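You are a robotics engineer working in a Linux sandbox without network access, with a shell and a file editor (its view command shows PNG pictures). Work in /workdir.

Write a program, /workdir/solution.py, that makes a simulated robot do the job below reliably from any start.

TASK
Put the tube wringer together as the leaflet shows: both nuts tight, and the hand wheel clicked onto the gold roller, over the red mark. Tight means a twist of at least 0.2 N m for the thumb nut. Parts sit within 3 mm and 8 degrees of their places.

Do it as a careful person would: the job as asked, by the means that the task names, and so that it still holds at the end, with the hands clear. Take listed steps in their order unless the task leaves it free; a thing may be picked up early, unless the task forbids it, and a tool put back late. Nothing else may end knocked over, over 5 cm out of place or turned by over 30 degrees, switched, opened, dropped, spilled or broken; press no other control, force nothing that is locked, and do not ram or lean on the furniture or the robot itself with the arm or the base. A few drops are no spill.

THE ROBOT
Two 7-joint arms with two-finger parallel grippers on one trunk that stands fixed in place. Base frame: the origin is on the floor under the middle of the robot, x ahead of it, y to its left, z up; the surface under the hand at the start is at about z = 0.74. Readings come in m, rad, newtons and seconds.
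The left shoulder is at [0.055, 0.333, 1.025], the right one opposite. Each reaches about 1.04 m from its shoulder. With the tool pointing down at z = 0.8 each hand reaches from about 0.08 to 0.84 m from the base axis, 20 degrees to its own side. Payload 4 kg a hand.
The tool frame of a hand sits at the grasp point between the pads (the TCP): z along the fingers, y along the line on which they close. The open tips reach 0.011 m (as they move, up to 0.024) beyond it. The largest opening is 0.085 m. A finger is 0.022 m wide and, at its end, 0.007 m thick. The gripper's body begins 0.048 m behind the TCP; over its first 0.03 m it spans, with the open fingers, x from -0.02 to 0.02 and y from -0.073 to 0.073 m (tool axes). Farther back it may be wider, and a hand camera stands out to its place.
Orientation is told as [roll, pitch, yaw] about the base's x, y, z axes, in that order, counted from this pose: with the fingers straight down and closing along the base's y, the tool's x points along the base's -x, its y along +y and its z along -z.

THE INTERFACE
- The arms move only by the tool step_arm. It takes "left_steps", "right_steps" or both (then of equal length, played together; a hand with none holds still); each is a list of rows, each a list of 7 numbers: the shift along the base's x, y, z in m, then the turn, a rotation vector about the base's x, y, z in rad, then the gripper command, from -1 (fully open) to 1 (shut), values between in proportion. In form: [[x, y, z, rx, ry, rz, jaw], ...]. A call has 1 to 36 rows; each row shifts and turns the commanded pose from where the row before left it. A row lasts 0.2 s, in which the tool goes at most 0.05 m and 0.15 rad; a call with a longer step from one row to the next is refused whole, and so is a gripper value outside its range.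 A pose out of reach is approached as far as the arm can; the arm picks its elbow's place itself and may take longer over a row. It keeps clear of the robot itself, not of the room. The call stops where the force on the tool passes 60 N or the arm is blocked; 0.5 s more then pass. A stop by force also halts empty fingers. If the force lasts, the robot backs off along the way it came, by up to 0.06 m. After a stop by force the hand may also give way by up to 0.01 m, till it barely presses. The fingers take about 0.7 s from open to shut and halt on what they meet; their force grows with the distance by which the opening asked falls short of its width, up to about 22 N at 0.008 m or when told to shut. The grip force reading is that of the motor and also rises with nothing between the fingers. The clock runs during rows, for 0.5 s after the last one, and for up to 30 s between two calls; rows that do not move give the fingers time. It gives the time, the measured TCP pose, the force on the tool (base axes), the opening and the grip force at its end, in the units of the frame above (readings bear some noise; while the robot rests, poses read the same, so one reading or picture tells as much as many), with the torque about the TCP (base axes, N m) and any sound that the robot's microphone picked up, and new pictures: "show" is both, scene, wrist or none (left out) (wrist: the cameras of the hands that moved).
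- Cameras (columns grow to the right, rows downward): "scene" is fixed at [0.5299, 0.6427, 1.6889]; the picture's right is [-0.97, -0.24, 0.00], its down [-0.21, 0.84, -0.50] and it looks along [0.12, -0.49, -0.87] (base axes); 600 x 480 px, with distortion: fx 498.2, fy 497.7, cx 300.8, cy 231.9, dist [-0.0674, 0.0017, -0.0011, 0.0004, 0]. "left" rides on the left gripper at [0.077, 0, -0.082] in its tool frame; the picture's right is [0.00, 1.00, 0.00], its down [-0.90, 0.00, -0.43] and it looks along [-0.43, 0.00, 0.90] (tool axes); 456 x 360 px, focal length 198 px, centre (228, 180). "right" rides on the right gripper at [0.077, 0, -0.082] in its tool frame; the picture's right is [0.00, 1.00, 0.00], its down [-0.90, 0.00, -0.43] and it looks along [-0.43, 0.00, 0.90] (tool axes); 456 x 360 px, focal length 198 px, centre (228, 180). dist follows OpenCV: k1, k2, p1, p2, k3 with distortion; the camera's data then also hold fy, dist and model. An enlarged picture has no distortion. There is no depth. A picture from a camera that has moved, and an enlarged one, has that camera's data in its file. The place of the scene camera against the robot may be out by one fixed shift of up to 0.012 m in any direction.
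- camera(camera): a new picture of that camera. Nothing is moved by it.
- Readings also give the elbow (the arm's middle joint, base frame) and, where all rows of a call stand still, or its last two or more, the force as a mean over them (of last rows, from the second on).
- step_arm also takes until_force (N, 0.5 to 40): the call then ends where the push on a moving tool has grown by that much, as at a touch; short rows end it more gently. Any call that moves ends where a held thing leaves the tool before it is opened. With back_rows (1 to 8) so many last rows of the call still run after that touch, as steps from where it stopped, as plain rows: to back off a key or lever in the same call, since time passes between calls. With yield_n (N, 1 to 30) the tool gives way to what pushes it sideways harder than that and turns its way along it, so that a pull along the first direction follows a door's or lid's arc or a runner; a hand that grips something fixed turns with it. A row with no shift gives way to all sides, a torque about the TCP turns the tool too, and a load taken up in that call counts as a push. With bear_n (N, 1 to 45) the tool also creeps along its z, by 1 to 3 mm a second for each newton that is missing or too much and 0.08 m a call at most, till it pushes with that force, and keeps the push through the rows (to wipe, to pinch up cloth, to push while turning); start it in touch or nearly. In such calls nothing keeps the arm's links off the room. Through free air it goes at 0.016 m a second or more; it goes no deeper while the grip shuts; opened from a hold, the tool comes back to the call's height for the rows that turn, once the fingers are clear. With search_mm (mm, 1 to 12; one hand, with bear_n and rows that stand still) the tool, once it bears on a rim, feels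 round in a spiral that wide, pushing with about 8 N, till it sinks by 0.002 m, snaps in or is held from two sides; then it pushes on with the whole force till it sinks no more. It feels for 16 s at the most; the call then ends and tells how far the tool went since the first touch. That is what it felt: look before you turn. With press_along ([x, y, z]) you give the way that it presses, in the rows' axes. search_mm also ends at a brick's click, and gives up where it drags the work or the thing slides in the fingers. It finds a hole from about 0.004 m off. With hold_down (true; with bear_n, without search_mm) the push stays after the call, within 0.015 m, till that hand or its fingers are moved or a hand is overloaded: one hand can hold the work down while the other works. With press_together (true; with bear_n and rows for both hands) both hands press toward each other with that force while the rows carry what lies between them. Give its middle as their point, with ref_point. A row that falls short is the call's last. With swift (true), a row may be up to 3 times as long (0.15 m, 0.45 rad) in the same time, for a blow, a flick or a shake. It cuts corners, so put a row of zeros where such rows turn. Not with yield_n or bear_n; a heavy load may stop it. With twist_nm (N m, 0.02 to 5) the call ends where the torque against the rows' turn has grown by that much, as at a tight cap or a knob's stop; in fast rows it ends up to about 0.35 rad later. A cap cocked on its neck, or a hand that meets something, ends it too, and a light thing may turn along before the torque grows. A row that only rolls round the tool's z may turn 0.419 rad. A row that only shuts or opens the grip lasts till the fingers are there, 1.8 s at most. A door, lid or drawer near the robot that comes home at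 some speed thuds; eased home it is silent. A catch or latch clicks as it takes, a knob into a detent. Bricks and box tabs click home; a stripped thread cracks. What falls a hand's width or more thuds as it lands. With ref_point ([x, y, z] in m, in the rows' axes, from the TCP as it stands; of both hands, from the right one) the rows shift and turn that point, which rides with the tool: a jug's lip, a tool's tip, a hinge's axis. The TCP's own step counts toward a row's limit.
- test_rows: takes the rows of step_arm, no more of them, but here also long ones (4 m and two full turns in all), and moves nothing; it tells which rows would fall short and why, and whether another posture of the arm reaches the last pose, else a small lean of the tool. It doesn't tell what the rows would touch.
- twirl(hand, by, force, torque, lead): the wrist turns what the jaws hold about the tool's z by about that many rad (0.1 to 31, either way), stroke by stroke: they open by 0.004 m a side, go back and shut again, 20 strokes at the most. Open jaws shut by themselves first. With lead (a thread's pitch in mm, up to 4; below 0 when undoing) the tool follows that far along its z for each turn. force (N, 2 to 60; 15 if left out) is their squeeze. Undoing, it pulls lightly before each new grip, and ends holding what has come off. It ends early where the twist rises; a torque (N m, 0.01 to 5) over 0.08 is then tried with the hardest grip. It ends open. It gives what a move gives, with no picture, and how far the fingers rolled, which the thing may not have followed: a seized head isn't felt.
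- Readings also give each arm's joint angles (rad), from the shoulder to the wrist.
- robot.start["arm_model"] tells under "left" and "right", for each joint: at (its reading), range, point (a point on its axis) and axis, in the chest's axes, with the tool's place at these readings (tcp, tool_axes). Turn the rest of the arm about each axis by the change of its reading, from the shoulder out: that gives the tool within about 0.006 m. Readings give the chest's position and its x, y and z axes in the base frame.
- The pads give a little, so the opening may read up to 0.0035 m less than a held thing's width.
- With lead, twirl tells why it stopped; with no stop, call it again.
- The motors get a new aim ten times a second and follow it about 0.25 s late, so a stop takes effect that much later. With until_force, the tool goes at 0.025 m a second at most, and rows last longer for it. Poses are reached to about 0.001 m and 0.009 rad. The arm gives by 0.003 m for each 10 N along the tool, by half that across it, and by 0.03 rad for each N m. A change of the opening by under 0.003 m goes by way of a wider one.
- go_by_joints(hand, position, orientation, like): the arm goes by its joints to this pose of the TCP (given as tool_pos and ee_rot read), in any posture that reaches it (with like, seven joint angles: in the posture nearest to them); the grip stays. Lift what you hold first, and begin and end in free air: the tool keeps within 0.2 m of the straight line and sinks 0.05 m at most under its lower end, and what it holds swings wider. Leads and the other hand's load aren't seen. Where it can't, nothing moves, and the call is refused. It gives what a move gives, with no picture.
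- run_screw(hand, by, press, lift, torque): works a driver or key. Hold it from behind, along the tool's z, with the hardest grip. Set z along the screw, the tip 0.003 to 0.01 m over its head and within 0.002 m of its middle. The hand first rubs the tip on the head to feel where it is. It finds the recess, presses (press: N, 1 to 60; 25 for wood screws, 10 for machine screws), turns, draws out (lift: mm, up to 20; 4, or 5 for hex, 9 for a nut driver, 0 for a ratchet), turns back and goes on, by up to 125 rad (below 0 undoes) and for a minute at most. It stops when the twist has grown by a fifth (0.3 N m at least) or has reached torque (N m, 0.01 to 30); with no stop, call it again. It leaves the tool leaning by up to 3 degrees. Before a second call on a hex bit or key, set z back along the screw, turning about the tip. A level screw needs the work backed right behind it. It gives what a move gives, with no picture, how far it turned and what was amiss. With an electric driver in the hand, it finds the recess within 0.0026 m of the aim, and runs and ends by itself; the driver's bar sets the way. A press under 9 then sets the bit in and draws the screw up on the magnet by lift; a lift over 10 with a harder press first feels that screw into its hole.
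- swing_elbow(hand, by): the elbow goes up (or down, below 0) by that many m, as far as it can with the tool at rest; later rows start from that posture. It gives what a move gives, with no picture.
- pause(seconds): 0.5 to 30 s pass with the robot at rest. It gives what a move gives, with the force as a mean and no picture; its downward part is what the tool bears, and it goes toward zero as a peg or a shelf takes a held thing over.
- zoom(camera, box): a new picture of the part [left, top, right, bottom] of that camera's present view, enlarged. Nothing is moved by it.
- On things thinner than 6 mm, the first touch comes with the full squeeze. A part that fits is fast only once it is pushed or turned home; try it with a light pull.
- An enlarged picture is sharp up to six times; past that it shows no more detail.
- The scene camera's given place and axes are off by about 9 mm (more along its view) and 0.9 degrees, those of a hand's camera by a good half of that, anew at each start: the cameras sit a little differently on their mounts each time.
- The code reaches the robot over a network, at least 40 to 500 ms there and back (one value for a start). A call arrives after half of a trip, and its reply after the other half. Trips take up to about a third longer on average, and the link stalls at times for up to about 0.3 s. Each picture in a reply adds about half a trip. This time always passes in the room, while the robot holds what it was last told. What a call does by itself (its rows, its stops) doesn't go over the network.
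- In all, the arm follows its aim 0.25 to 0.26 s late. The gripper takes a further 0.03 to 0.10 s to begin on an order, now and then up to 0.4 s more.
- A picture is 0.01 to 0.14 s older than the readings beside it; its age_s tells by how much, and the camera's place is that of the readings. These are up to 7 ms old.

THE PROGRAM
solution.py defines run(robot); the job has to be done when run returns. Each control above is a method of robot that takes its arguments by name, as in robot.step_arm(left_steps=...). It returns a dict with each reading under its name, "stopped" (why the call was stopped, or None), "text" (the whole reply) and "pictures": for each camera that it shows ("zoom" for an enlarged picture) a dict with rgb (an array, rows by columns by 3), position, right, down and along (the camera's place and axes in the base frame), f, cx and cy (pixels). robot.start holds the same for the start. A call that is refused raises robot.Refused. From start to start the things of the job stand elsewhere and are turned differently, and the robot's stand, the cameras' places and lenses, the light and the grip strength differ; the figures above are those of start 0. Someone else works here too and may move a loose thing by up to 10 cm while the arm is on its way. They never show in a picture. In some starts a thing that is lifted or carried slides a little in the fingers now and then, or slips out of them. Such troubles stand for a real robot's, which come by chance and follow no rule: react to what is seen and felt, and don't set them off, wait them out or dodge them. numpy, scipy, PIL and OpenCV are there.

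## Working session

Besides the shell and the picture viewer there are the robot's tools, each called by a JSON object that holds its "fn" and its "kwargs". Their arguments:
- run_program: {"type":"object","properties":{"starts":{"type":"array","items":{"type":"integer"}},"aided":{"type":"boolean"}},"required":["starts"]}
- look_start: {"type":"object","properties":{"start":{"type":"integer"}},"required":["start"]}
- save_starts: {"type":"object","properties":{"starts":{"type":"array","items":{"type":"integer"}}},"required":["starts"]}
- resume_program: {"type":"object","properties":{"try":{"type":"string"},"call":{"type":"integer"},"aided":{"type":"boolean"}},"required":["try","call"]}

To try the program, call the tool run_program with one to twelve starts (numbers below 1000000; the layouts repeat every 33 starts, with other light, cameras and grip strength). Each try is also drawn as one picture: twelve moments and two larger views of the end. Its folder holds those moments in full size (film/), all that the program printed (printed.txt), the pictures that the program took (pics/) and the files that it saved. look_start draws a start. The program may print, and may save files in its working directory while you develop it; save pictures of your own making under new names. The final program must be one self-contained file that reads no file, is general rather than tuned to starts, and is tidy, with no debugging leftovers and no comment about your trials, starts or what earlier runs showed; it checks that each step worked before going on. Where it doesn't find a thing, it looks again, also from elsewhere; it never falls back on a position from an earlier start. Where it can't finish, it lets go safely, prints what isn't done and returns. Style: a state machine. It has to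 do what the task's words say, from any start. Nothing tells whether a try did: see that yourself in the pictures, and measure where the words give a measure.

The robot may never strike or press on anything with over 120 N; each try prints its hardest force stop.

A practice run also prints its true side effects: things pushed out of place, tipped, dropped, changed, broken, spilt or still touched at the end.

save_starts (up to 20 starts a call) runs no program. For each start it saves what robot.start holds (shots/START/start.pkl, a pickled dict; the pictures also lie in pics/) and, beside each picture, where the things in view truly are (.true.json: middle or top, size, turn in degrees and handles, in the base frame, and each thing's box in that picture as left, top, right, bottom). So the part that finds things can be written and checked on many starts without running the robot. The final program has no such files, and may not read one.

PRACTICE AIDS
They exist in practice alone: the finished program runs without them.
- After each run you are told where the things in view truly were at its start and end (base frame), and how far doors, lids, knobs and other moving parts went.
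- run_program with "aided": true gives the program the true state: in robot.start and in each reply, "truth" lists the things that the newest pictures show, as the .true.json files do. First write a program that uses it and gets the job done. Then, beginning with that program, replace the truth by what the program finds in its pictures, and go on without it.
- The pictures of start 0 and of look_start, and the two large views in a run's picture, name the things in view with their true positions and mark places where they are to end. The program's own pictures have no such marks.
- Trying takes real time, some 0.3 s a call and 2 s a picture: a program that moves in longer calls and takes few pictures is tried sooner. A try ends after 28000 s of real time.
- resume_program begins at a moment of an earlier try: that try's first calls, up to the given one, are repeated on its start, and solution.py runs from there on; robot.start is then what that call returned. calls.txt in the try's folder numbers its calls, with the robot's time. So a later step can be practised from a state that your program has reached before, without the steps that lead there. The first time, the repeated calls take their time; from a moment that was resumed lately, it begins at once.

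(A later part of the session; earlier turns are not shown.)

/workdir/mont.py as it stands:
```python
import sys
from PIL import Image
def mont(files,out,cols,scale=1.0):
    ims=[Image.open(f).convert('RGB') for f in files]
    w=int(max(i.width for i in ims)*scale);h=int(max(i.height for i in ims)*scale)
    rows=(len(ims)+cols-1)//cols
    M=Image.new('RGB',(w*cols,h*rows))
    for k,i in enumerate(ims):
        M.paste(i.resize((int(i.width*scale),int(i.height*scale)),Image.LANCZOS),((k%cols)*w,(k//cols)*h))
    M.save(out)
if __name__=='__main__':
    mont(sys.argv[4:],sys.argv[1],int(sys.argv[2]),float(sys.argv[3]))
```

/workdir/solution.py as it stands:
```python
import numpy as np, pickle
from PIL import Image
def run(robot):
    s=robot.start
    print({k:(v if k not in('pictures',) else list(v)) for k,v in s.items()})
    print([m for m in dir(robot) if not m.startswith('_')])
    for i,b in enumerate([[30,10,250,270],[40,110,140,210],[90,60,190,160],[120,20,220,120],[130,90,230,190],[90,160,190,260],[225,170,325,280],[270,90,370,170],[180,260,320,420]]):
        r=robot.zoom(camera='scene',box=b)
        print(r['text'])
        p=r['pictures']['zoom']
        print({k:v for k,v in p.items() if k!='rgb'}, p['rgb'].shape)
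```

View /workdir/tmp/a.png

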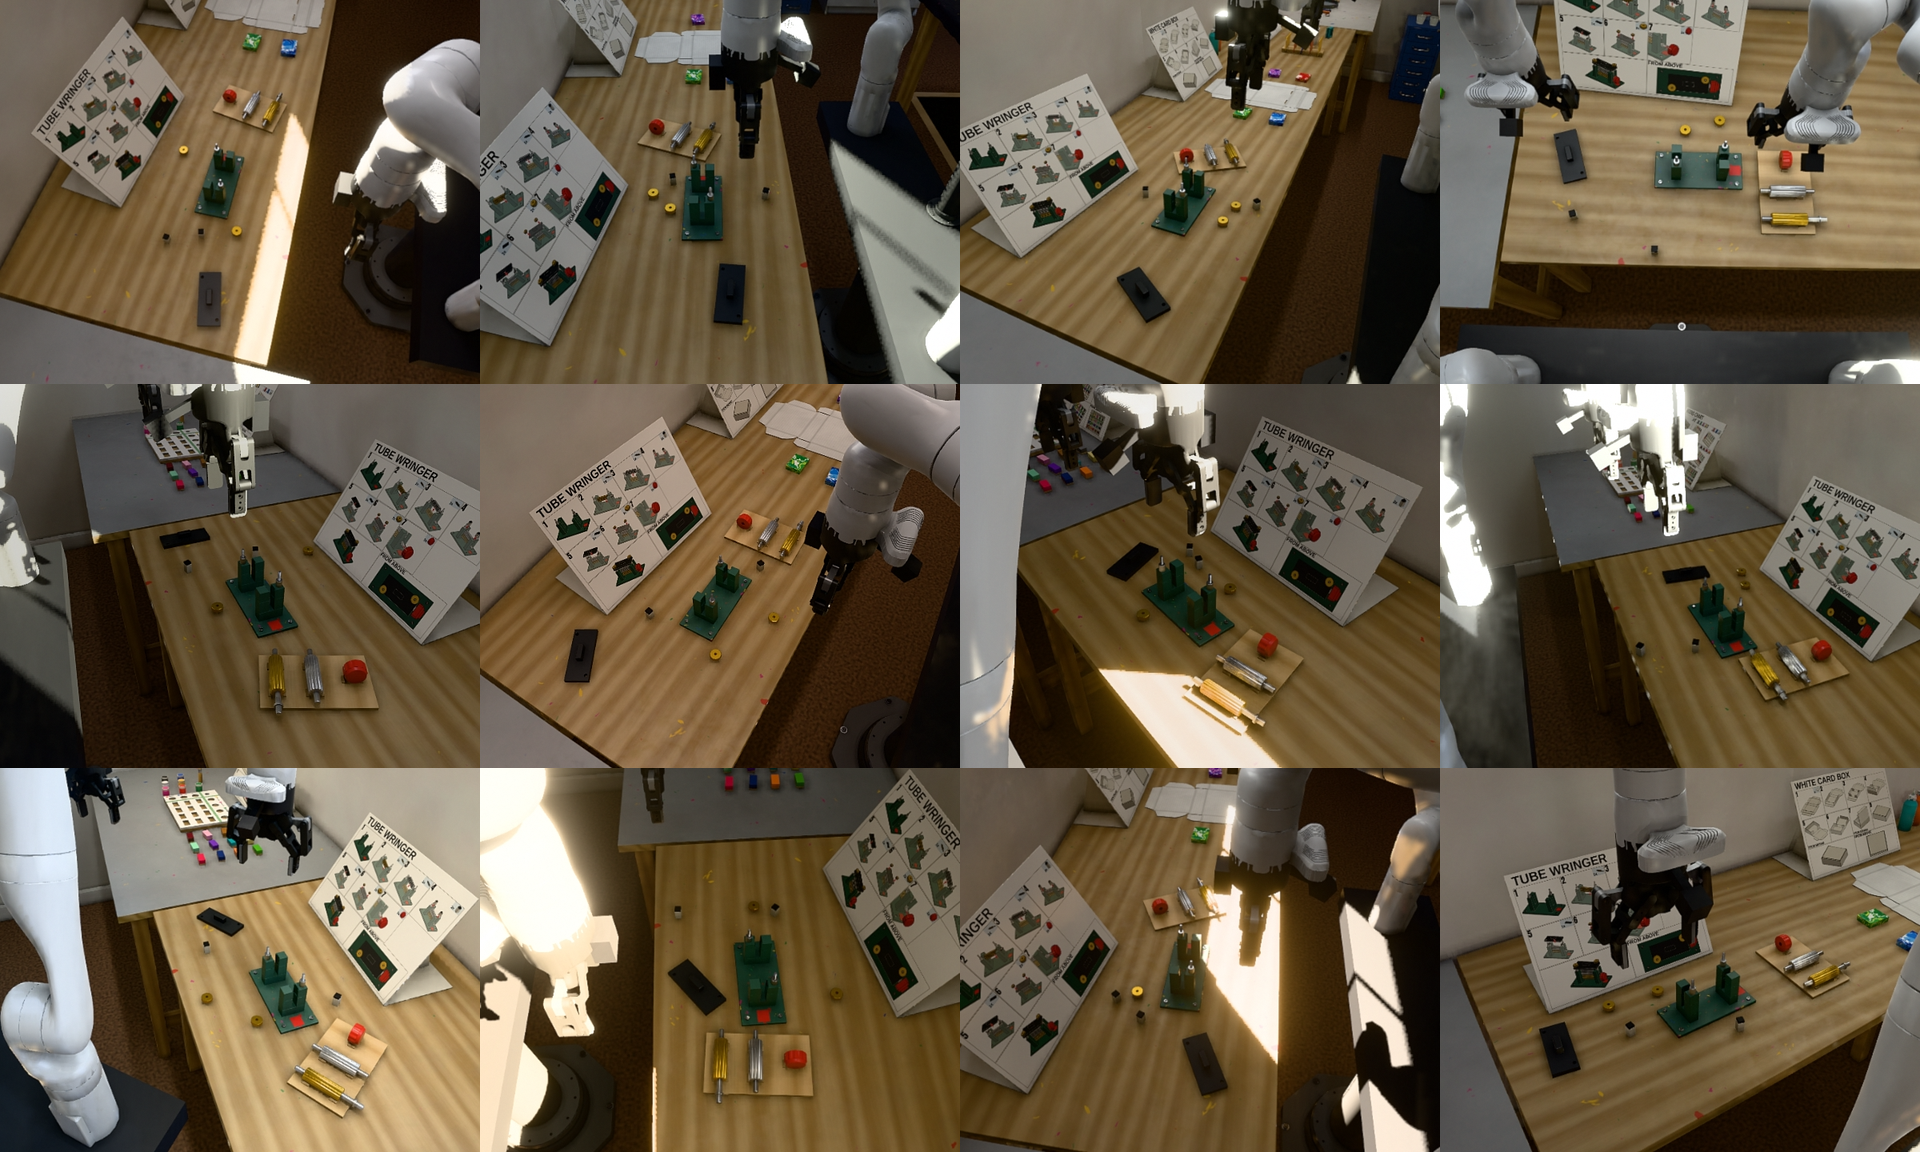

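View /workdir/tmp/b.png

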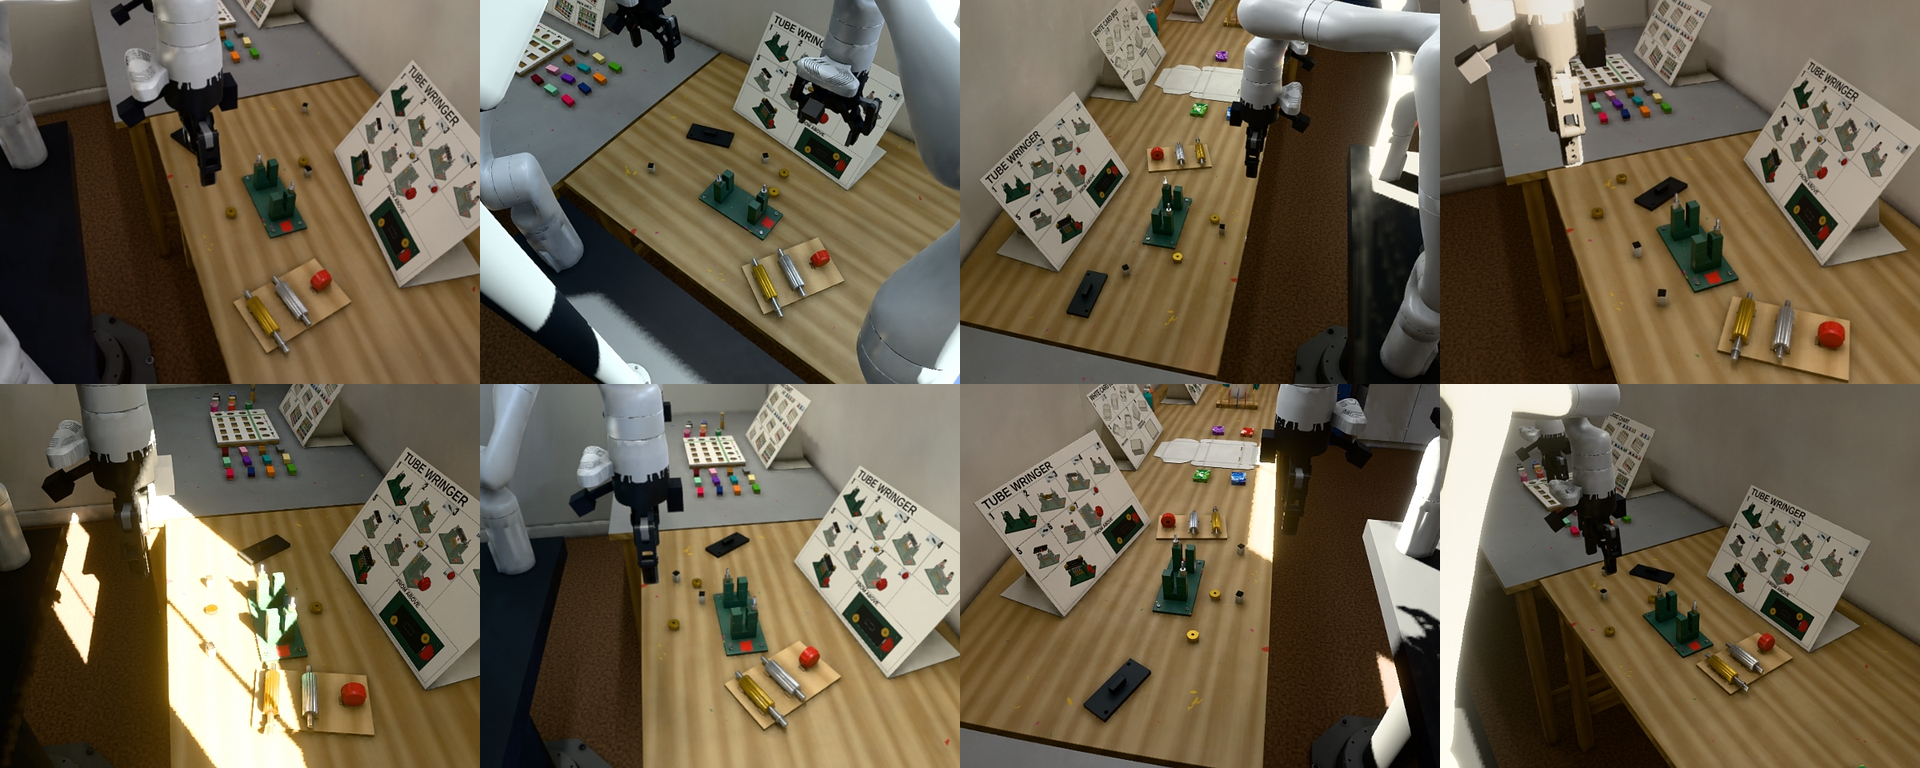

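```bash
cd /workdir; python3 - <<'E'
import json,pickle,glob,numpy as np
from scipy.spatial.transform import Rotation as Ro
np.set_printoptions(precision=4,suppress=True,linewidth=200)
for s in range(20):
    st=pickle.load(open(f'shots/{s}/start.pkl','rb'))
    out=[]
    for h in ('left','right'):
        p=st['pictures'][h]
        R=Ro.from_euler('xyz',st[h+'_ee_rot']).as_matrix()@np.diag([-1,1,-1])
        out.append(f"{R.T@(p['position']-st[h+'_tool_pos'])} {R.T@p['along']} f{p['f']} {p['rgb'].shape[:2]} {p.get('dist','')}")
    p=st['pictures']['scene']
    print(s,out[0],'|',out[1] if s<3 else '',p['f'],p['rgb'].shape[:2],p.get('dist'), st['left_ee_rot'],st['right_ee_rot'])
print(st.keys())
E
python3 mont.py tmp/a.png 4 1 shots/{6,10,16,19}/pics/000_left.png shots/{6,10,16,19}/pics/000_right.png
```

```text
0 [ 0.0762 -0.0003 -0.0811] [-0.431  -0.0018  0.9024] f198.1 (360, 456)  | [ 0.0775  0.0004 -0.0814] [-0.4309 -0.0019  0.9024] f198.1 (360, 456)  498.2 (480, 600) [-0.0674  0.0017 -0.0011  0.0004  0.    ] [0.0, -0.001, 0.0] [0.0, 0.0, 0.0]
1 [ 0.0779  0.0006 -0.0808] [-0.4311 -0.0015  0.9023] f198.1 (360, 456)  | [ 0.0765 -0.0004 -0.082 ] [-0.4304 -0.0011  0.9027] f198.1 (360, 456)  527.3 (480, 600) [-0.0674  0.0017 -0.0011  0.0004  0.    ] [0.0, 0.0, 0.0] [0.0, -0.002, 0.0]
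2 [ 0.0763  0.0001 -0.081 ] [-0.4307  0.0008  0.9025] f198.1 (360, 456)  | [ 0.0773  0.0003 -0.0818] [-0.4313  0.0015  0.9022] f198.1 (360, 456)  503.4 (480, 600) [-0.0674  0.0017 -0.0011  0.0004  0.    ] [0.0, 0.0, 0.0] [0.0, 0.0, 0.0]
3 [ 0.0775  0.0006 -0.0811] [-0.4324  0.0008  0.9018] f198.1 (360, 456)  |  569.0 (480, 600) [-0.0674  0.0017 -0.0011  0.0004  0.    ] [0.0, 0.0, 0.0] [0.0, 0.0, 0.0]
4 [ 0.0772  0.0009 -0.0809] [-0.4305 -0.001   0.9026] f198.1 (360, 456)  |  537.1 (480, 600) [-0.0674  0.0017 -0.0011  0.0004  0.    ] [0.0, -0.002, 0.0] [0.0, 0.0, 0.0]
5 [ 0.0774  0.0003 -0.081 ] [-0.4309 -0.0006  0.9024] f198.1 (360, 456)  |  530.7 (480, 600) [-0.0674  0.0017 -0.0011  0.0004  0.    ] [0.0, 0.0, 0.0] [0.0, 0.0, 0.0]
6 [ 0.0776 -0.0002 -0.0811] [-0.4302 -0.0004  0.9027] f198.1 (360, 456)  |  595.5 (480, 600) [-0.0674  0.0017 -0.0011  0.0004  0.    ] [0.0, 0.0, 0.0] [0.0, 0.0, 0.0]
7 [ 0.077   0.0006 -0.0809] [-0.4306  0.0017  0.9026] f198.1 (360, 456)  |  508.1 (480, 600) [-0.0674  0.0017 -0.0011  0.0004  0.    ] [0.0, 0.0, 0.0] [0.0, 0.0, 0.0]
8 [ 0.0765 -0.0004 -0.081 ] [-0.4307 -0.0012  0.9025] f198.1 (360, 456)  |  541.1 (480, 600) [-0.0674  0.0017 -0.0011  0.0004  0.    ] [0.0, 0.0, 0.0] [0.0, 0.0, 0.0]
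9 [ 0.0771  0.0006 -0.0813] [-0.4308  0.0024  0.9024] f198.1 (360, 456)  |  601.2 (480, 600) [-0.0674  0.0017 -0.0011  0.0004  0.    ] [0.0, 0.0, 0.0] [0.002, -0.002, 0.0]
10 [ 0.0761  0.0001 -0.0806] [-0.4303  0.0017  0.9027] f198.1 (360, 456)  |  543.6 (480, 600) [-0.0674  0.0017 -0.0011  0.0004  0.    ] [0.0, 0.0, 0.0] [0.0, 0.0, 0.0]
11 [ 0.0747 -0.0003 -0.0776] [-0.4306 -0.0013  0.9026] f198.1 (360, 456)  |  614.0 (480, 600) [-0.0674  0.0017 -0.0011  0.0004  0.    ] [0.0, 0.0, 0.0] [0.0, 0.0, 0.0]
12 [ 0.0761 -0.0003 -0.0809] [-0.4302 -0.0009  0.9027] f198.1 (360, 456)  |  543.0 (480, 600) [-0.0674  0.0017 -0.0011  0.0004  0.    ] [0.0, 0.0, 0.0] [0.0, 0.0, 0.0]
13 [ 0.0761  0.0003 -0.0813] [-0.4301  0.0004  0.9028] f198.1 (360, 456)  |  504.0 (480, 600) [-0.0674  0.0017 -0.0011  0.0004  0.    ] [0.0, -0.002, 0.0] [0.0, 0.0, 0.0]
14 [ 0.0779  0.     -0.0808] [-0.43    0.0008  0.9029] f198.1 (360, 456)  |  614.0 (480, 600) [-0.0674  0.0017 -0.0011  0.0004  0.    ] [0.0, 0.0, 0.0] [0.0, 0.0, 0.0]
15 [ 0.0774  0.0008 -0.0811] [-0.4306  0.0002  0.9026] f198.1 (360, 456)  |  603.2 (480, 600) [-0.0674  0.0017 -0.0011  0.0004  0.    ] [-0.002, -0.002, -0.001] [0.0, 0.0, 0.0]
16 [ 0.0766  0.0006 -0.0811] [-0.4301  0.0009  0.9028] f198.1 (360, 456)  |  546.6 (480, 600) [-0.0674  0.0017 -0.0011  0.0004  0.    ] [0.0, 0.0, 0.0] [0.0, 0.0, 0.0]
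17 [ 0.077  -0.0009 -0.0812] [-0.4285  0.0005  0.9035] f198.1 (360, 456)  |  513.3 (480, 600) [-0.0674  0.0017 -0.0011  0.0004  0.    ] [0.0, -0.002, 0.001] [0.0, 0.0, 0.0]
18 [ 0.0762 -0.0004 -0.0808] [-0.4297  0.0013  0.903 ] f198.1 (360, 456)  |  499.6 (480, 600) [-0.0674  0.0017 -0.0011  0.0004  0.    ] [0.0, 0.0, 0.0] [0.0, -0.001, 0.0]
19 [ 0.0776  0.0001 -0.0813] [-0.4311  0.0003  0.9023] f198.1 (360, 456)  |  614.0 (480, 600) [-0.0674  0.0017 -0.0011  0.0004  0.    ] [0.0, 0.0, 0.0] [0.0, 0.0, 0.0]
dict_keys(['stopped', 'text', 'time', 'left_tool_pos', 'left_ee_rot', 'left_ft_force', 'left_wrist_torque', 'left_width', 'left_grasp_force', 'left_joint angles', 'left_elbow', 'right_tool_pos', 'right_ee_rot', 'right_ft_force', 'right_wrist_torque', 'right_width', 'right_grasp_force', 'right_joint angles', 'right_elbow', 'chest position', 'chest axes', 'pictures', 'arm_model'])
```

View /workdir/tmp/a.png

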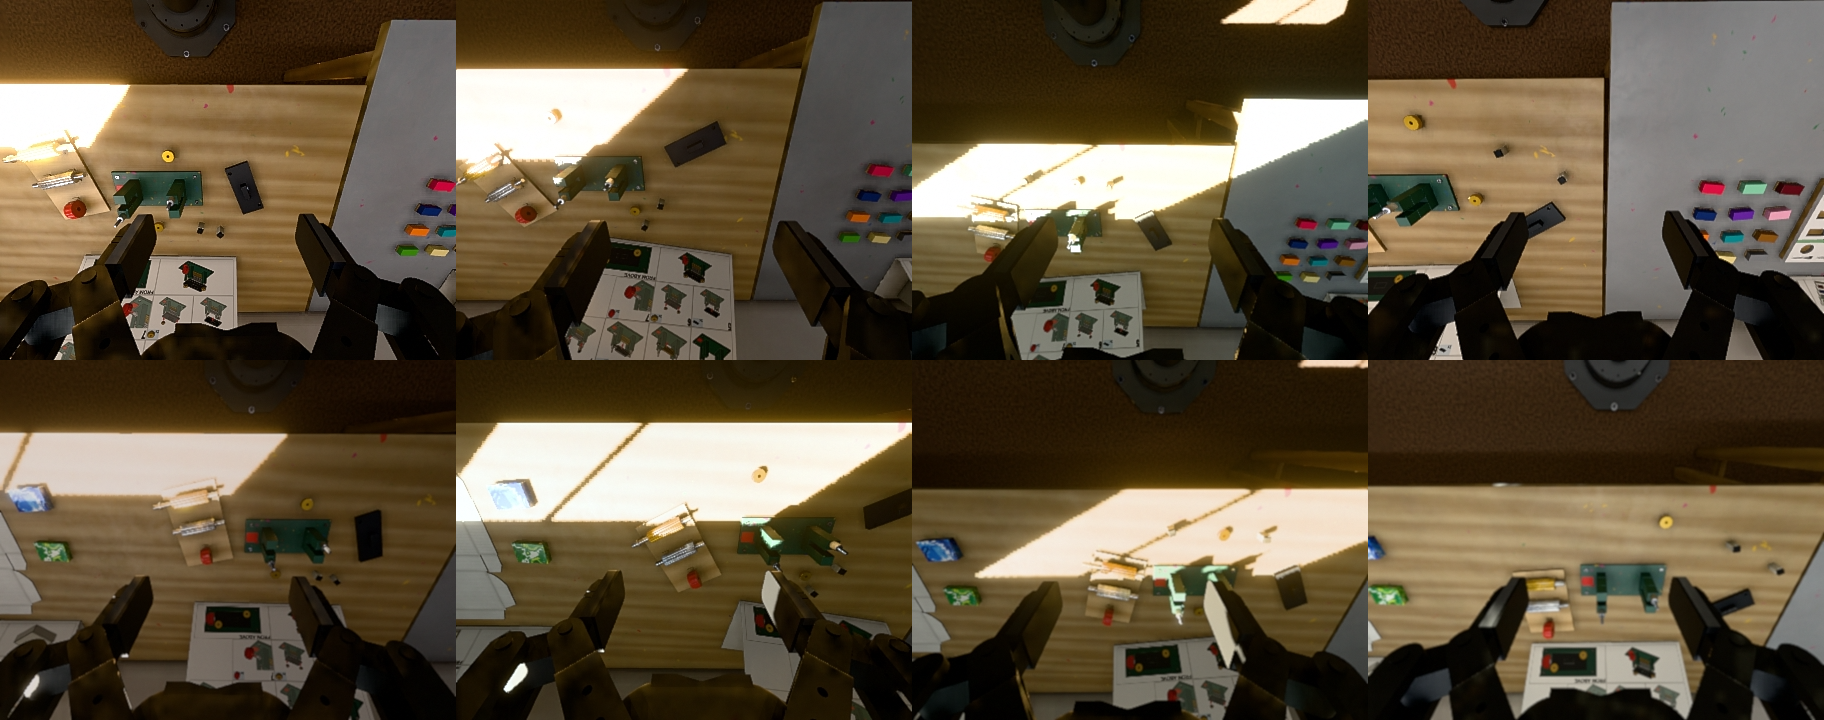

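```bash
cd /workdir; cat > devlib.py <<'E'
import numpy as np, pickle, time
from scipy.spatial.transform import Rotation as Ro
np.set_printoptions(precision=4,suppress=True,linewidth=200)
R0=np.diag([-1.,1,-1])
def rot(yaw=0,pitch=0,roll=0):
    return Ro.from_euler('xyz',[roll,pitch,yaw]).as_matrix()@R0
class Bot:
    def __init__(s,robot):
        s.r=robot; s.last=robot.start; s.jaw={h:(-1 if robot.start[h+'_width']>0.08 else 1) for h in('left','right')}; s.log=[]
    def upd(s,r):
        if 'left_tool_pos' in r: s.last=r
        return r
    def pos(s,h): return np.array(s.last[h+'_tool_pos'])
    def R(s,h): return Ro.from_euler('xyz',s.last[h+'_ee_rot']).as_matrix()@R0
    def say(s,h,tag=''):
        l=s.last
        print(tag,'t',l['time'],h,l[h+'_tool_pos'],l[h+'_ee_rot'],'F',l[h+'_ft_force'],'T',l[h+'_wrist_torque'],'w',l[h+'_width'],l[h+'_grasp_force'],'stop',l['stopped'], [x for x in l['text'].split('\n') if not x.startswith(('left_','right_','chest','time'))])
    def rows(s,h,rows,**k):
        return s.upd(s.r.step_arm(**{h+'_steps':[[float(v) for v in r] for r in rows]},**k))
    def move(s,h,p=None,R=None,jaw=None,step=0.04,still=0,**k):
        if jaw is not None: s.jaw[h]=jaw
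        d=np.zeros(3) if p is None else np.array(p)-s.pos(h)
        w=np.zeros(3) if R is None else Ro.from_matrix(R@s.R(h).T).as_rotvec()
        n=int(max(1,np.ceil(np.linalg.norm(d)/step),np.ceil(np.linalg.norm(w)/0.14)))
        rows=[[*d/n,*w/n,s.jaw[h]]]*n+[[0]*6+[s.jaw[h]]]*still
        while rows:
            r=s.rows(h,rows[:36],**k); rows=rows[36:]
            if r['stopped']: break
        return r
    def by(s,h,d,**k): return s.move(h,s.pos(h)+d,**k)
    def grip(s,h,j):
        s.jaw[h]=j; return s.rows(h,[[0]*6+[j]])
    def keep(s,p,h,tag):
        s.log.append(dict(tag=tag,pic=p,hand=h,pos=s.pos(h) if h!='scene' else None,R=s.R(h) if h!='scene' else None,last={k:v for k,v in s.last.items() if k!='pictures'}))
        return p
    def shot(s,h,tag=''):
        return s.keep(s.r.camera(camera=h)['pictures'][h],h,tag)
    def zoom(s,h,box,tag=''):
        return s.keep(s.r.zoom(camera=h,box=[int(b) for b in box])['pictures']['zoom'],h,tag)
    def zoomat(s,h,P,size,tag=''):
        R=s.R(h); c=s.pos(h)+R@[0.077,0,-0.0815]
        q=R.T@(np.array(P)-c); z=q@[-0.431,0,0.9024]; u=228+198*q[1]/z; v=180+198*(q@[-0.9024,0,-0.431])/z
        hh=max(30,min(180,198*size/2/z)); ww=hh*456/360
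        u=np.clip(u,ww,456-ww); v=np.clip(v,hh,360-hh)
        return s.zoom(h,[u-ww,v-hh,u+ww,v+hh],tag)
    def save(s): pickle.dump(s.log,open('log.pkl','wb'))
E
cat > exp.py <<'E'
def run(robot):
    b=Bot(robot)
    p=robot.start['pictures']['scene']
    d=p['along']+p['right']*(275-p['cx'])/p['f']+p['down']*(238-p['cy'])/p['f']
    F=p['position']+d*(0.745-p['position'][2])/d[2]; print(F)
    h='left'
    b.move(h,[0.6,0.2,1.0],rot(0)); b.say(h)
    for yaw,back,z in [(0,0.0,0.93),(0,-0.08,0.93),(0,0.08,0.9),(0.8,0.03,0.92),(1.57,0.06,0.9),(0.8,0,0.95),(0,0,0.95),(-0.8,0.03,0.92),(-1.57,0.06,0.9)]:
        R=rot(yaw)
        P=np.array([F[0],F[1],z])+R[:,0]*back
        b.move(h,P,R,still=2); b.say(h,str(P))
        print(b.last['left_joint angles'])
        pic=b.shot(h,'full'); print(b.R(h).T@(pic['position']-b.pos(h)), b.R(h).T@pic['along'],b.R(h).T@pic['right'])
        z_=b.zoomat(h,F+[0,0,0.04],0.17,'frame'); print(z_['rgb'].shape,z_['f'],z_['cx'],z_['cy'])
    b.move(h,[0.7,0.3,0.95],rot(0))
    for P,s in [([0.723,0.283,0.755],0.05),([0.638,0.254,0.747],0.05),([0.659,0.436,0.752],0.12)]:
        b.move(h,np.array(P)+[0,0,0.09],rot(0),still=2); b.say(h)
        b.shot(h,'full'); b.zoomat(h,P,s,'part')
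    b.move(h,[0.5,0.4,1.0],rot(0))
    h='right'
    for P,s,yaw in [([0.626,-0.156,0.761],0.13,0),([0.692,-0.158,0.761],0.13,0),([0.764,-0.172,0.769],0.06,0),([0.764,-0.172,0.769],0.06,1.4),([0.626,-0.21,0.761],0.06,1.4),([0.764,-0.172,0.769],0.06,0),([0.764,-0.172,0.769],0.06,-1.4)]:
        R=rot(yaw)
        b.move(h,np.array(P)+[0,0,0.08]+R[:,0]*(0.03 if yaw else -0.02),R,still=2); b.say(h)
        b.shot(h,'full'); b.zoomat(h,P,s,'part')
    b.save()
E
cat devlib.py exp.py > solution.py
```

```text
(no output)
```

{"fn": "run_program", "kwargs": {"starts": [0], "aided": true}}

```text
start 0: the program ran to its end; ended at 49 s after 60 calls; force stops 0; side effects: none; picture: runs/003_start0/film.png
truly, at the start (base frame, m): gold roller middle [0.626, -0.156, 0.761], turned 26.0 degrees; silver roller middle [0.692, -0.158, 0.761], turned -4.0 degrees; pressure block middle [0.723, 0.283, 0.755], turned 16.0 degrees; pressure block middle [0.805, 0.317, 0.755], turned 85.0 degrees; wringer bridge middle [0.659, 0.436, 0.752], turned -76.0 degrees; hand wheel middle [0.764, -0.172, 0.769], turned 169.0 degrees; thumb nut middle [0.638, 0.254, 0.747], turned 119.0 degrees; thumb nut middle [0.847, 0.045, 0.747], turned -11.0 degrees; blue painting middle [0.626, -0.45, 0.748], turned -86.0 degrees
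truly, at the end (base frame, m): gold roller middle [0.626, -0.156, 0.761], turned 26.0 degrees; silver roller middle [0.692, -0.158, 0.761], turned -4.0 degrees; pressure block middle [0.723, 0.283, 0.755], turned 16.0 degrees; pressure block middle [0.805, 0.317, 0.755], turned 85.0 degrees; wringer bridge middle [0.659, 0.436, 0.752], turned -76.0 degrees; hand wheel middle [0.764, -0.172, 0.769], turned 169.0 degrees; thumb nut middle [0.638, 0.254, 0.747], turned 119.0 degrees; thumb nut middle [0.847, 0.045, 0.747], turned -11.0 degrees; roller rest middle [0.697, -0.159, 0.746], turned -101.0 degrees; green painting middle [0.756, -0.45, 0.748], turned -93.0 degrees; blue painting middle [0.626, -0.45, 0.748], turned -86.0 degrees; tube wringer leaflet middle [1.028, 0.04, 0.873], turned -96.0 degrees
1, 0.689, 1.691, 1.937, 3.058]
[ 0.0762  0.0002 -0.0808] [-0.431  -0.0004  0.9024] [-0.0022  1.     -0.0005]
(360, 456, 3) 516.8 238.4 193.0
 t 25.5 left [0.7216, 0.2851, 0.8437] [0.003, 0.0, -0.004] F [-0.1, 0.4, -0.3] T [0.0, 0.0, -0.04] w 0.0851 0.0 stop None ["left joints allow a turn about the tool's z of: [0.349, -5.76]"]
 t 27.3 left [0.6395, 0.2544, 0.8376] [-0.003, 0.002, 0.005] F [-0.2, -0.1, 0.4] T [0.0, -0.01, -0.01] w 0.0851 0.0 stop None ["left joints allow a turn about the tool's z of: [0.698, -6.283]"]
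 t 29.4 left [0.6593, 0.4327, 0.8438] [0.0, 0.0, -0.002] F [0.3, -0.1, -0.2] T [-0.01, 0.0, 0.02] w 0.0851 0.1 stop None ["left joints allow a turn about the tool's z of: [0.349, -6.283]"]
 t 35.0 right [0.643, -0.1584, 0.8403] [0.0, 0.0, 0.0] F [-0.1, 0.1, -0.6] T [-0.01, 0.01, 0.01] w 0.0851 0.0 stop None ["right joints allow a turn about the tool's z of: [0.0, -6.283]"]
 t 36.6 right [0.712, -0.156, 0.8399] [0.0, 0.0, 0.0] F [0.1, -0.3, 1.4] T [0.01, 0.02, 0.01] w 0.0851 0.0 stop None ["right joints allow a turn about the tool's z of: [0.0, -6.283]"]
 t 38.8 right [0.7358, -0.1603, 0.8438] [0.001, -0.003, 0.0] F [-0.2, -1.0, -0.1] T [0.01, 0.0, -0.02] w 0.0851 0.0 stop None ['right hand out of reach, approached as far as the arm can: row 1 (row 1: joint 7 at its end (1 is at the shoulder); short by 0.013 m and 0.0 rad)', "right joints allow a turn about the tool's z of: [0.0, -6.109]"]
 t 42.2 right [0.7617, -0.2037, 0.8498] [-0.003, 0.0, 1.4] F [0.0, -0.1, -0.2] T [0.01, 0.0, -0.02] w 0.0851 0.1 stop None ["right joints allow a turn about the tool's z of: [1.222, -4.712]"]
 t 44.5 right [0.6208, -0.2403, 0.8427] [0.005, 0.0, 1.4] F [-0.3, 0.2, -0.7] T [0.0, -0.01, 0.0] w 0.0851 0.1 stop None ["right joints allow a turn about the tool's z of: [1.92, -5.585]"]
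 t 47.6 right [0.7643, -0.1804, 0.8462] [-0.004, -0.003, 0.159] F [0.0, -0.6, -0.3] T [0.0, -0.01, 0.04] w 0.0851 0.1 stop None ['right hand out of reach, approached as far as the arm can: row 10 (row 10: joint 7 at its end (1 is at the shoulder); short by 0.005 m and 0.035 rad)', "right joints allow a turn about the tool's z of: [0.0, -6.109]"]
 t 48.6 right [0.763, -0.1797, 0.8467] [-0.002, -0.004, 0.129] F [0.0, 0.4, 0.2] T [0.03, -0.01, -0.02] w 0.0851 0.0 stop None ['right hand out of reach, approached as far as the arm can: row 1 (row 1: joint 7 at its end (1 is at the shoulder); short by 0.003 m and 0.105 rad)', "right joints allow a turn about the tool's z of: [0.0, -6.109]"]
```

```bash
cd /workdir; head -29 runs/003_start0/printed.txt | cut -c1-330; ls runs/003_start0; python3 - <<'E'
import pickle
from PIL import Image
L=pickle.load(open('runs/003_start0/log.pkl','rb'))
import numpy as np
def M(ims,cols,out):
    h,w=ims[0].shape[:2]
    A=np.zeros((h*((len(ims)+cols-1)//cols),w*cols,3),np.uint8)
    for k,i in enumerate(ims): A[k//cols*h:k//cols*h+i.shape[0],k%cols*w:k%cols*w+i.shape[1]]=i[:h,:w]
    Image.fromarray(A).save(out)
M([l['pic']['rgb'] for l in L if l['tag']=='frame'],3,'tmp/a.png')
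M([l['pic']['rgb'] for l in L if l['tag']=='part'][:9],3,'tmp/b.png')
E
```

```text
[0.7107 0.1392 0.745 ]
 t 2.8 left [0.6008, 0.1987, 1.002] [0.0, -0.001, 0.0] F [-0.3, 1.3, 0.6] T [-0.02, -0.02, 0.03] w 0.0851 0.1 stop None ["left joints allow a turn about the tool's z of: [0.698, -6.109]"]
[0.7107 0.1392 0.93  ] t 5.3 left [0.7116, 0.1395, 0.9286] [0.0, -0.001, 0.0] F [0.0, 0.4, 0.8] T [0.0, 0.02, 0.03] w 0.0851 0.0 stop None ["left joints allow a turn about the tool's z of: [0.349, -5.76]"]
[0.093, 1.189, -1.14, 0.494, 1.019, 1.716, 2.599]
[ 0.0763 -0.0004 -0.0807] [-0.4309 -0.0015  0.9023] [-0.0008  1.      0.0013]
(360, 456, 3) 498.7 229.3 241.7
[0.7907 0.1392 0.93  ] t 6.8 left [0.7375, 0.1395, 0.9274] [-0.002, 0.0, 0.0] F [0.0, 0.1, -0.3] T [0.0, 0.02, 0.01] w 0.0851 0.1 stop None ['left hand out of reach, approached as far as the arm can: row 1 (row 1: joint 4 at its end (1 is at the shoulder); short by 0.011 m and 0.0 rad)', "left joints allow a turn about the tool'
[0.267, 1.286, -1.075, 0.038, 1.066, 1.838, 2.84]
[ 0.0762 -0.0009 -0.081 ] [-0.4319 -0.0001  0.902 ] [-0.0009  1.     -0.0003]
(360, 456, 3) 472.9 229.2 289.8
[0.6307 0.1392 0.9   ] t 9.2 left [0.6298, 0.1388, 0.902] [0.0, -0.001, 0.002] F [-0.5, -0.8, 0.0] T [0.01, 0.0, 0.01] w 0.0851 0.0 stop None ["left joints allow a turn about the tool's z of: [0.873, -6.283]"]
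[-0.122, 1.134, -1.307, 1.073, 1.066, 1.562, 2.248]
[ 0.0762 -0.0003 -0.0811] [-0.4309 -0.0029  0.9024] [-0.0027  1.      0.0019]
(360, 456, 3) 522.1 229.3 61.4
[0.6898 0.1177 0.92  ] t 11.6 left [0.6905, 0.1183, 0.9188] [0.0, -0.003, 0.801] F [-1.1, -1.0, -1.2] T [0.0, -0.01, -0.01] w 0.0851 0.1 stop None ["left joints allow a turn about the tool's z of: [1.396, -4.887]"]
[0.07, 1.169, -1.162, 0.648, 1.018, 1.662, 1.681]
[ 0.0767 -0.0006 -0.081 ] [-0.4309 -0.0027  0.9024] [-0.0014  1.      0.0023]
(360, 456, 3) 505.8 229.3 176.2
[0.7107 0.0792 0.9   ] t 14.2 left [0.711, 0.0811, 0.8997] [-0.002, -0.004, 1.569] F [-0.2, 0.7, 0.5] T [0.01, -0.02, 0.02] w 0.0851 0.1 stop None ["left joints allow a turn about the tool's z of: [1.92, -4.189]"]
[0.23, 1.241, -1.025, 0.379, 0.955, 1.691, 1.018]
[ 0.0772 -0.0007 -0.0811] [-0.4282 -0.0011  0.9037] [-0.001   1.      0.0007]
(360, 456, 3) 496.3 228.0 103.6
[0.7107 0.1392 0.95  ] t 16.5 left [0.7125, 0.1385, 0.9512] [0.005, 0.005, 0.796] F [1.4, 0.4, -0.1] T [0.02, 0.05, -0.02] w 0.0851 0.0 stop None ["left joints allow a turn about the tool's z of: [1.222, -4.887]"]
[0.147, 1.183, -1.115, 0.358, 1.014, 1.791, 1.869]
[ 0.0765 -0.0008 -0.081 ] [-0.4297 -0.0007  0.9031] [-0.001   1.      0.0002]
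(360, 456, 3) 544.2 228.0 261.0
[0.7107 0.1392 0.95  ] t 18.9 left [0.71, 0.1397, 0.9494] [-0.004, 0.0, 0.005] F [0.3, 0.0, -0.4] T [0.01, 0.0, 0.01] w 0.0851 0.0 stop None ["left joints allow a turn about the tool's z of: [0.349, -5.76]"]
[0.113, 1.173, -1.141, 0.433, 1.019, 1.761, 2.621]
[ 0.0764 -0.0002 -0.0809] [-0.4308 -0.0001  0.9024] [-0.0008  1.     -0.0003]
calls.txt
film
film.png
log.pkl
pics
printed.txt
solution.py
```

View /workdir/tmp/a.png

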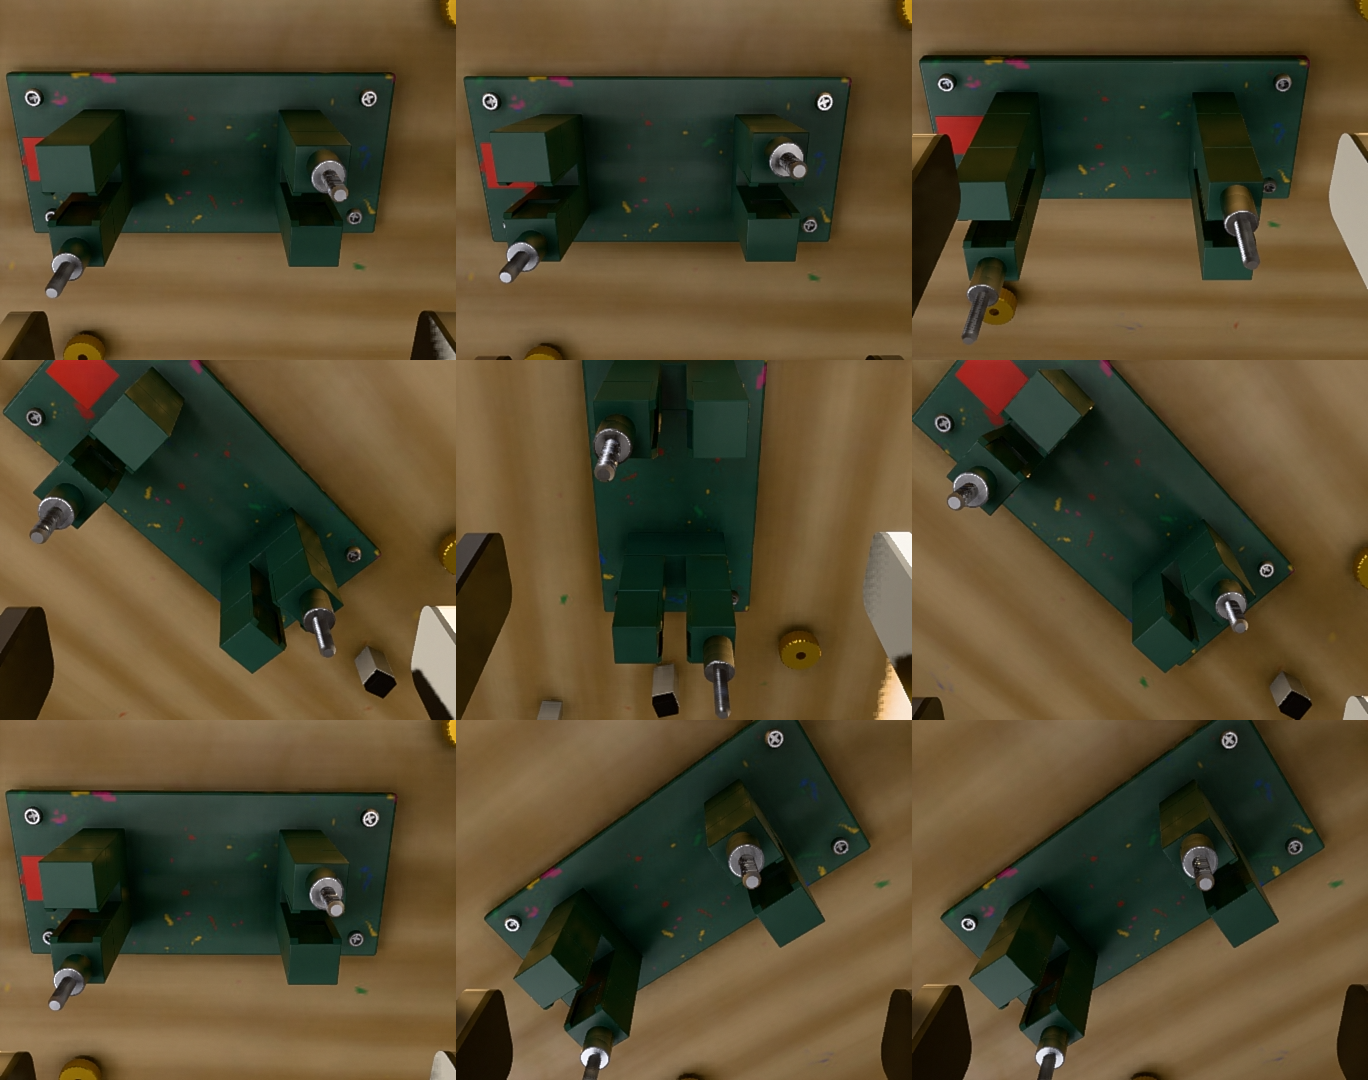

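View /workdir/tmp/b.png

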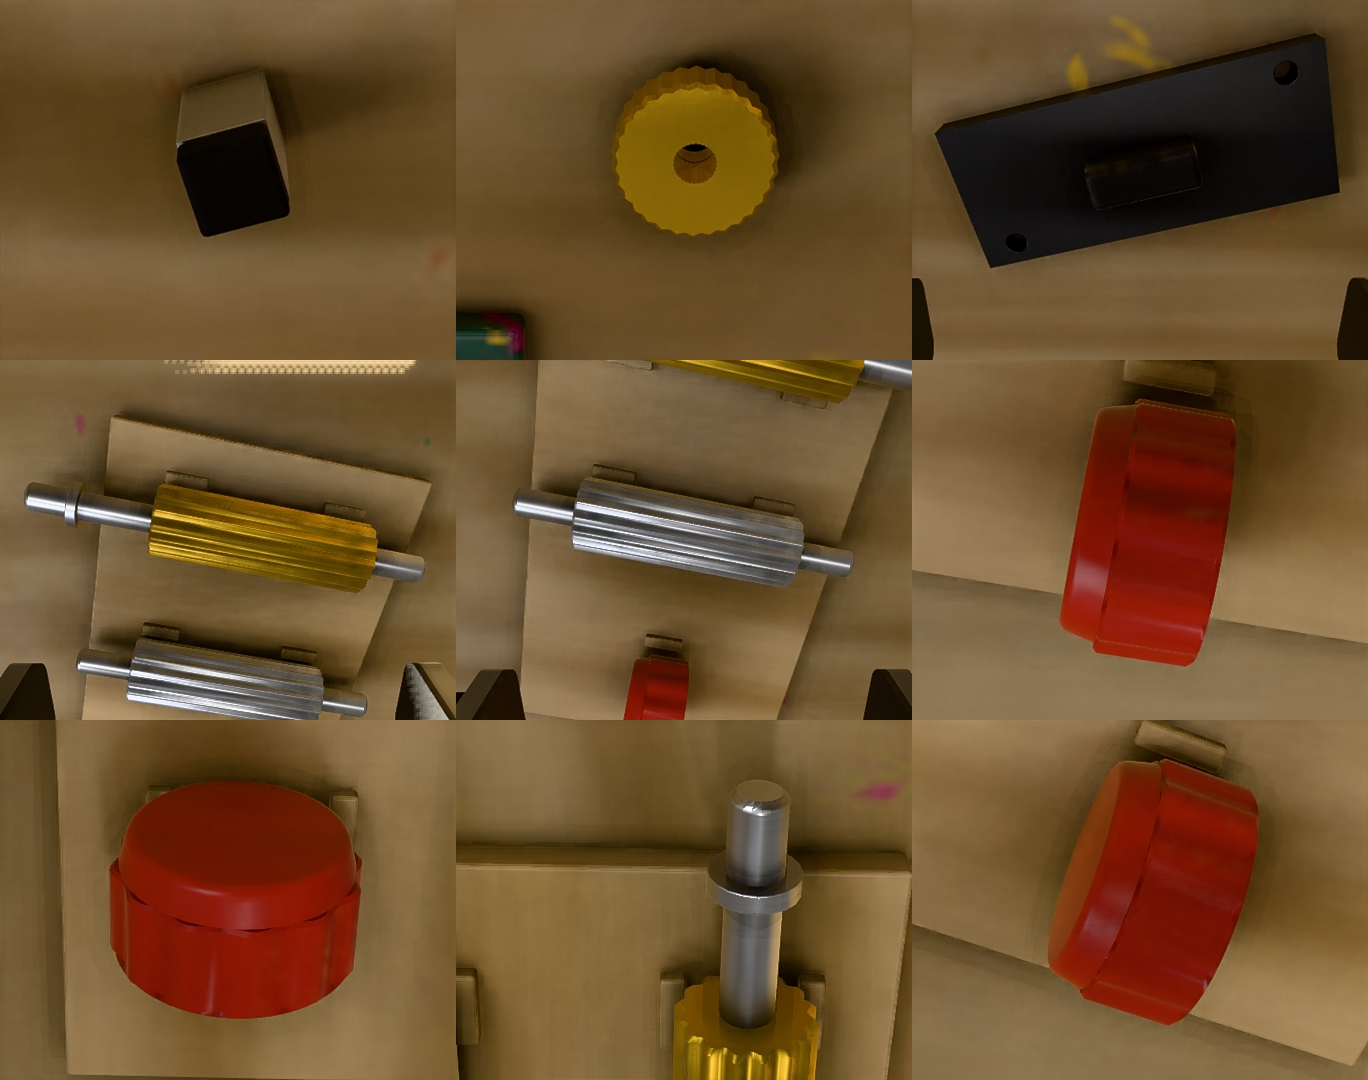

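```bash
cd /workdir; cat > tri.py <<'E'
import pickle,numpy as np
np.set_printoptions(precision=4,suppress=True,linewidth=200)
L=pickle.load(open('runs/003_start0/log.pkl','rb'))
Fr=[l['pic'] for l in L if l['tag']=='frame']
def ray(p,u,v):
    d=p['along']+p['right']*(u-p['cx'])/p['f']+p['down']*(v-p['cy'])/p['f']; return p['position'],d/np.linalg.norm(d)
def tri(obs):
    A=np.zeros((3,3));b=np.zeros(3)
    for i,u,v in obs:
        o,d=ray(Fr[i],u,v); M=np.eye(3)-np.outer(d,d);A+=M;b+=M@o
    return np.linalg.solve(A,b)
def pl(i,u,v,z):
    o,d=ray(Fr[i],u,v); return o+d*(z-o[2])/d[2]
if __name__=='__main__':
    print('screw',tri([(0,33,98),(2,34,83),(1,34,101)]),tri([(0,369,98),(2,371,83),(3,353,194)]),tri([(0,354,217),(2,357,187)]))
    print('tips',tri([(0,340,195),(2,338,262)]),tri([(0,51,291),(2,57,338)]),tri([(0,340,195),(2,338,262),(3,326,290),(4,267,353)]),tri([(0,51,291),(2,57,338),(3,36,176),(4,149,113)]))
    print('collar',tri([(0,328,174),(2,329,222)]),tri([(0,66,265),(2,71,298)]))
    print('post',tri([(0,40,146),(2,49,182)]),tri([(0,91,146),(2,96,182)]),tri([(0,92,192),(2,93,220)]),tri([(0,44,192),(2,47,220)]))
    print('post2',tri([(0,338,266),(2,339,279)]),tri([(0,290,266),(2,291,279)]))
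    for u,v in [(7,73),(395,74),(374,233),(24,233),(80,110),(124,110),(278,110),(321,110),(25,138),(31,180)]: print(pl(0,u,v,0.746))
E
python3 tri.py
```

```text
screw [0.679  0.0378 0.7465] [0.6815 0.2117 0.7393] [0.7449 0.2097 0.7474]
tips [0.6937 0.1758 0.8504] [0.7303 0.0736 0.8522] [0.6964 0.1763 0.8463] [0.7354 0.0707 0.8469]
collar [0.692  0.1751 0.8327] [0.728  0.0747 0.8364]
post [0.6854 0.0659 0.8179] [0.6855 0.085  0.8176] [0.7042 0.0826 0.8183] [0.7042 0.0635 0.8184]
post2 [0.7387 0.1861 0.8173] [0.7387 0.1651 0.8174]
[0.6669 0.0268 0.746 ]
[0.6675 0.2222 0.746 ]
[0.7555 0.2226 0.746 ]
[0.7555 0.0195 0.746 ]
[0.6853 0.0612 0.746 ]
[0.6853 0.084  0.746 ]
[0.6853 0.164  0.746 ]
[0.6853 0.1863 0.746 ]
[0.6999 0.03   0.746 ]
[0.7233 0.0291 0.746 ]
```

```bash
cd /workdir; cat >> devlib.py <<'E'
SH={'left':np.array([0.055,0.333,1.025]),'right':np.array([0.055,-0.333,1.025])}
def leanR(h,P,yaw,extra=0):
    d=np.array(P)-SH[h]; az=np.arctan2(d[1],d[0]); ax=np.array([np.sin(az),-np.cos(az),0])
    for a in np.arange(0,1.0,0.02):
        R=Ro.from_rotvec(ax*a).as_matrix()@rot(yaw)
        if np.linalg.norm(d-0.3095*R[:,2])<0.715: break
    return Ro.from_rotvec(ax*(a+extra)).as_matrix()@rot(yaw)
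def aim(T,R,dist,v=130):
    d=R@(np.array([-0.431,0,0.9024])+np.array([-0.9024,0,-0.431])*(v-180)/198); d/=np.linalg.norm(d)
    return np.array(T)-d*dist-R@[0.077,0,-0.0815]
def lookat(b,h,T,yaw,dist,extra=0,v=130):
    R=rot(yaw)
    for i in range(4): P=aim(T,R,dist,v); R=leanR(h,P,yaw,extra)
    b.move(h,aim(T,R,dist,v),R,still=2)
    if 'reach' in b.last['text']: b.say(h,'SHORT')
E
cat > exp.py <<'E'
def run(robot):
    b=Bot(robot)
    h='left'
    F=np.array([0.711,0.124,0.78])
    b.move(h,[0.6,0.2,0.95],rot(0.8))
    def rep(t):
        pic=b.shot(h,'x'); l=b.last
        print(t,l[h+'_tool_pos'],l[h+'_ee_rot'],pic['position'],pic['along'],b.R(h).T@(pic['position']-b.pos(h)),l[h+'_ft_force'])
    rep('base')
    b.rows(h,[[0]*6+[-1]]); rep('zero')
    b.upd(robot.pause(seconds=1)); rep('pause')
    for i in range(4): b.rows(h,[[0.0005,0,0,0,0,0,-1]]); rep('+x.5')
    for i in range(4): b.rows(h,[[-0.0005,0,0,0,0,0,-1]]); rep('-x.5')
    for d in (0.03,-0.03):
        b.rows(h,[[0,d,0,0,0,0,-1]]); rep('y%.2f'%d)
        b.rows(h,[[0]*6+[-1]]); rep('zero')
    for j in (-0.5,0,0.4,0.6,0.8,1,0.8,0,-1):
        b.grip(h,j); print(j,b.last[h+'_width'],b.last[h+'_grasp_force'],b.last['time'])
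        if j in (0,0.6,1): b.shot(h,'fingers')
    for yaw in (0.3,1.57,2.4,3.14,3.9,4.71):
        lookat(b,h,F,yaw,0.26); b.zoomat(h,F,0.2,'frame')
        for s in (-1,1):
            T=F+[0,0.052*s,0.03]
            lookat(b,h,T,yaw,0.17,v=85 if yaw in(0.3,3.14) else 170); b.zoomat(h,T,0.085,'post')
    b.move(h,[0.6,0.2,0.95],rot(3.0))
    b.save()
E
cat devlib.py exp.py > solution.py
```

```text
(no output)
```

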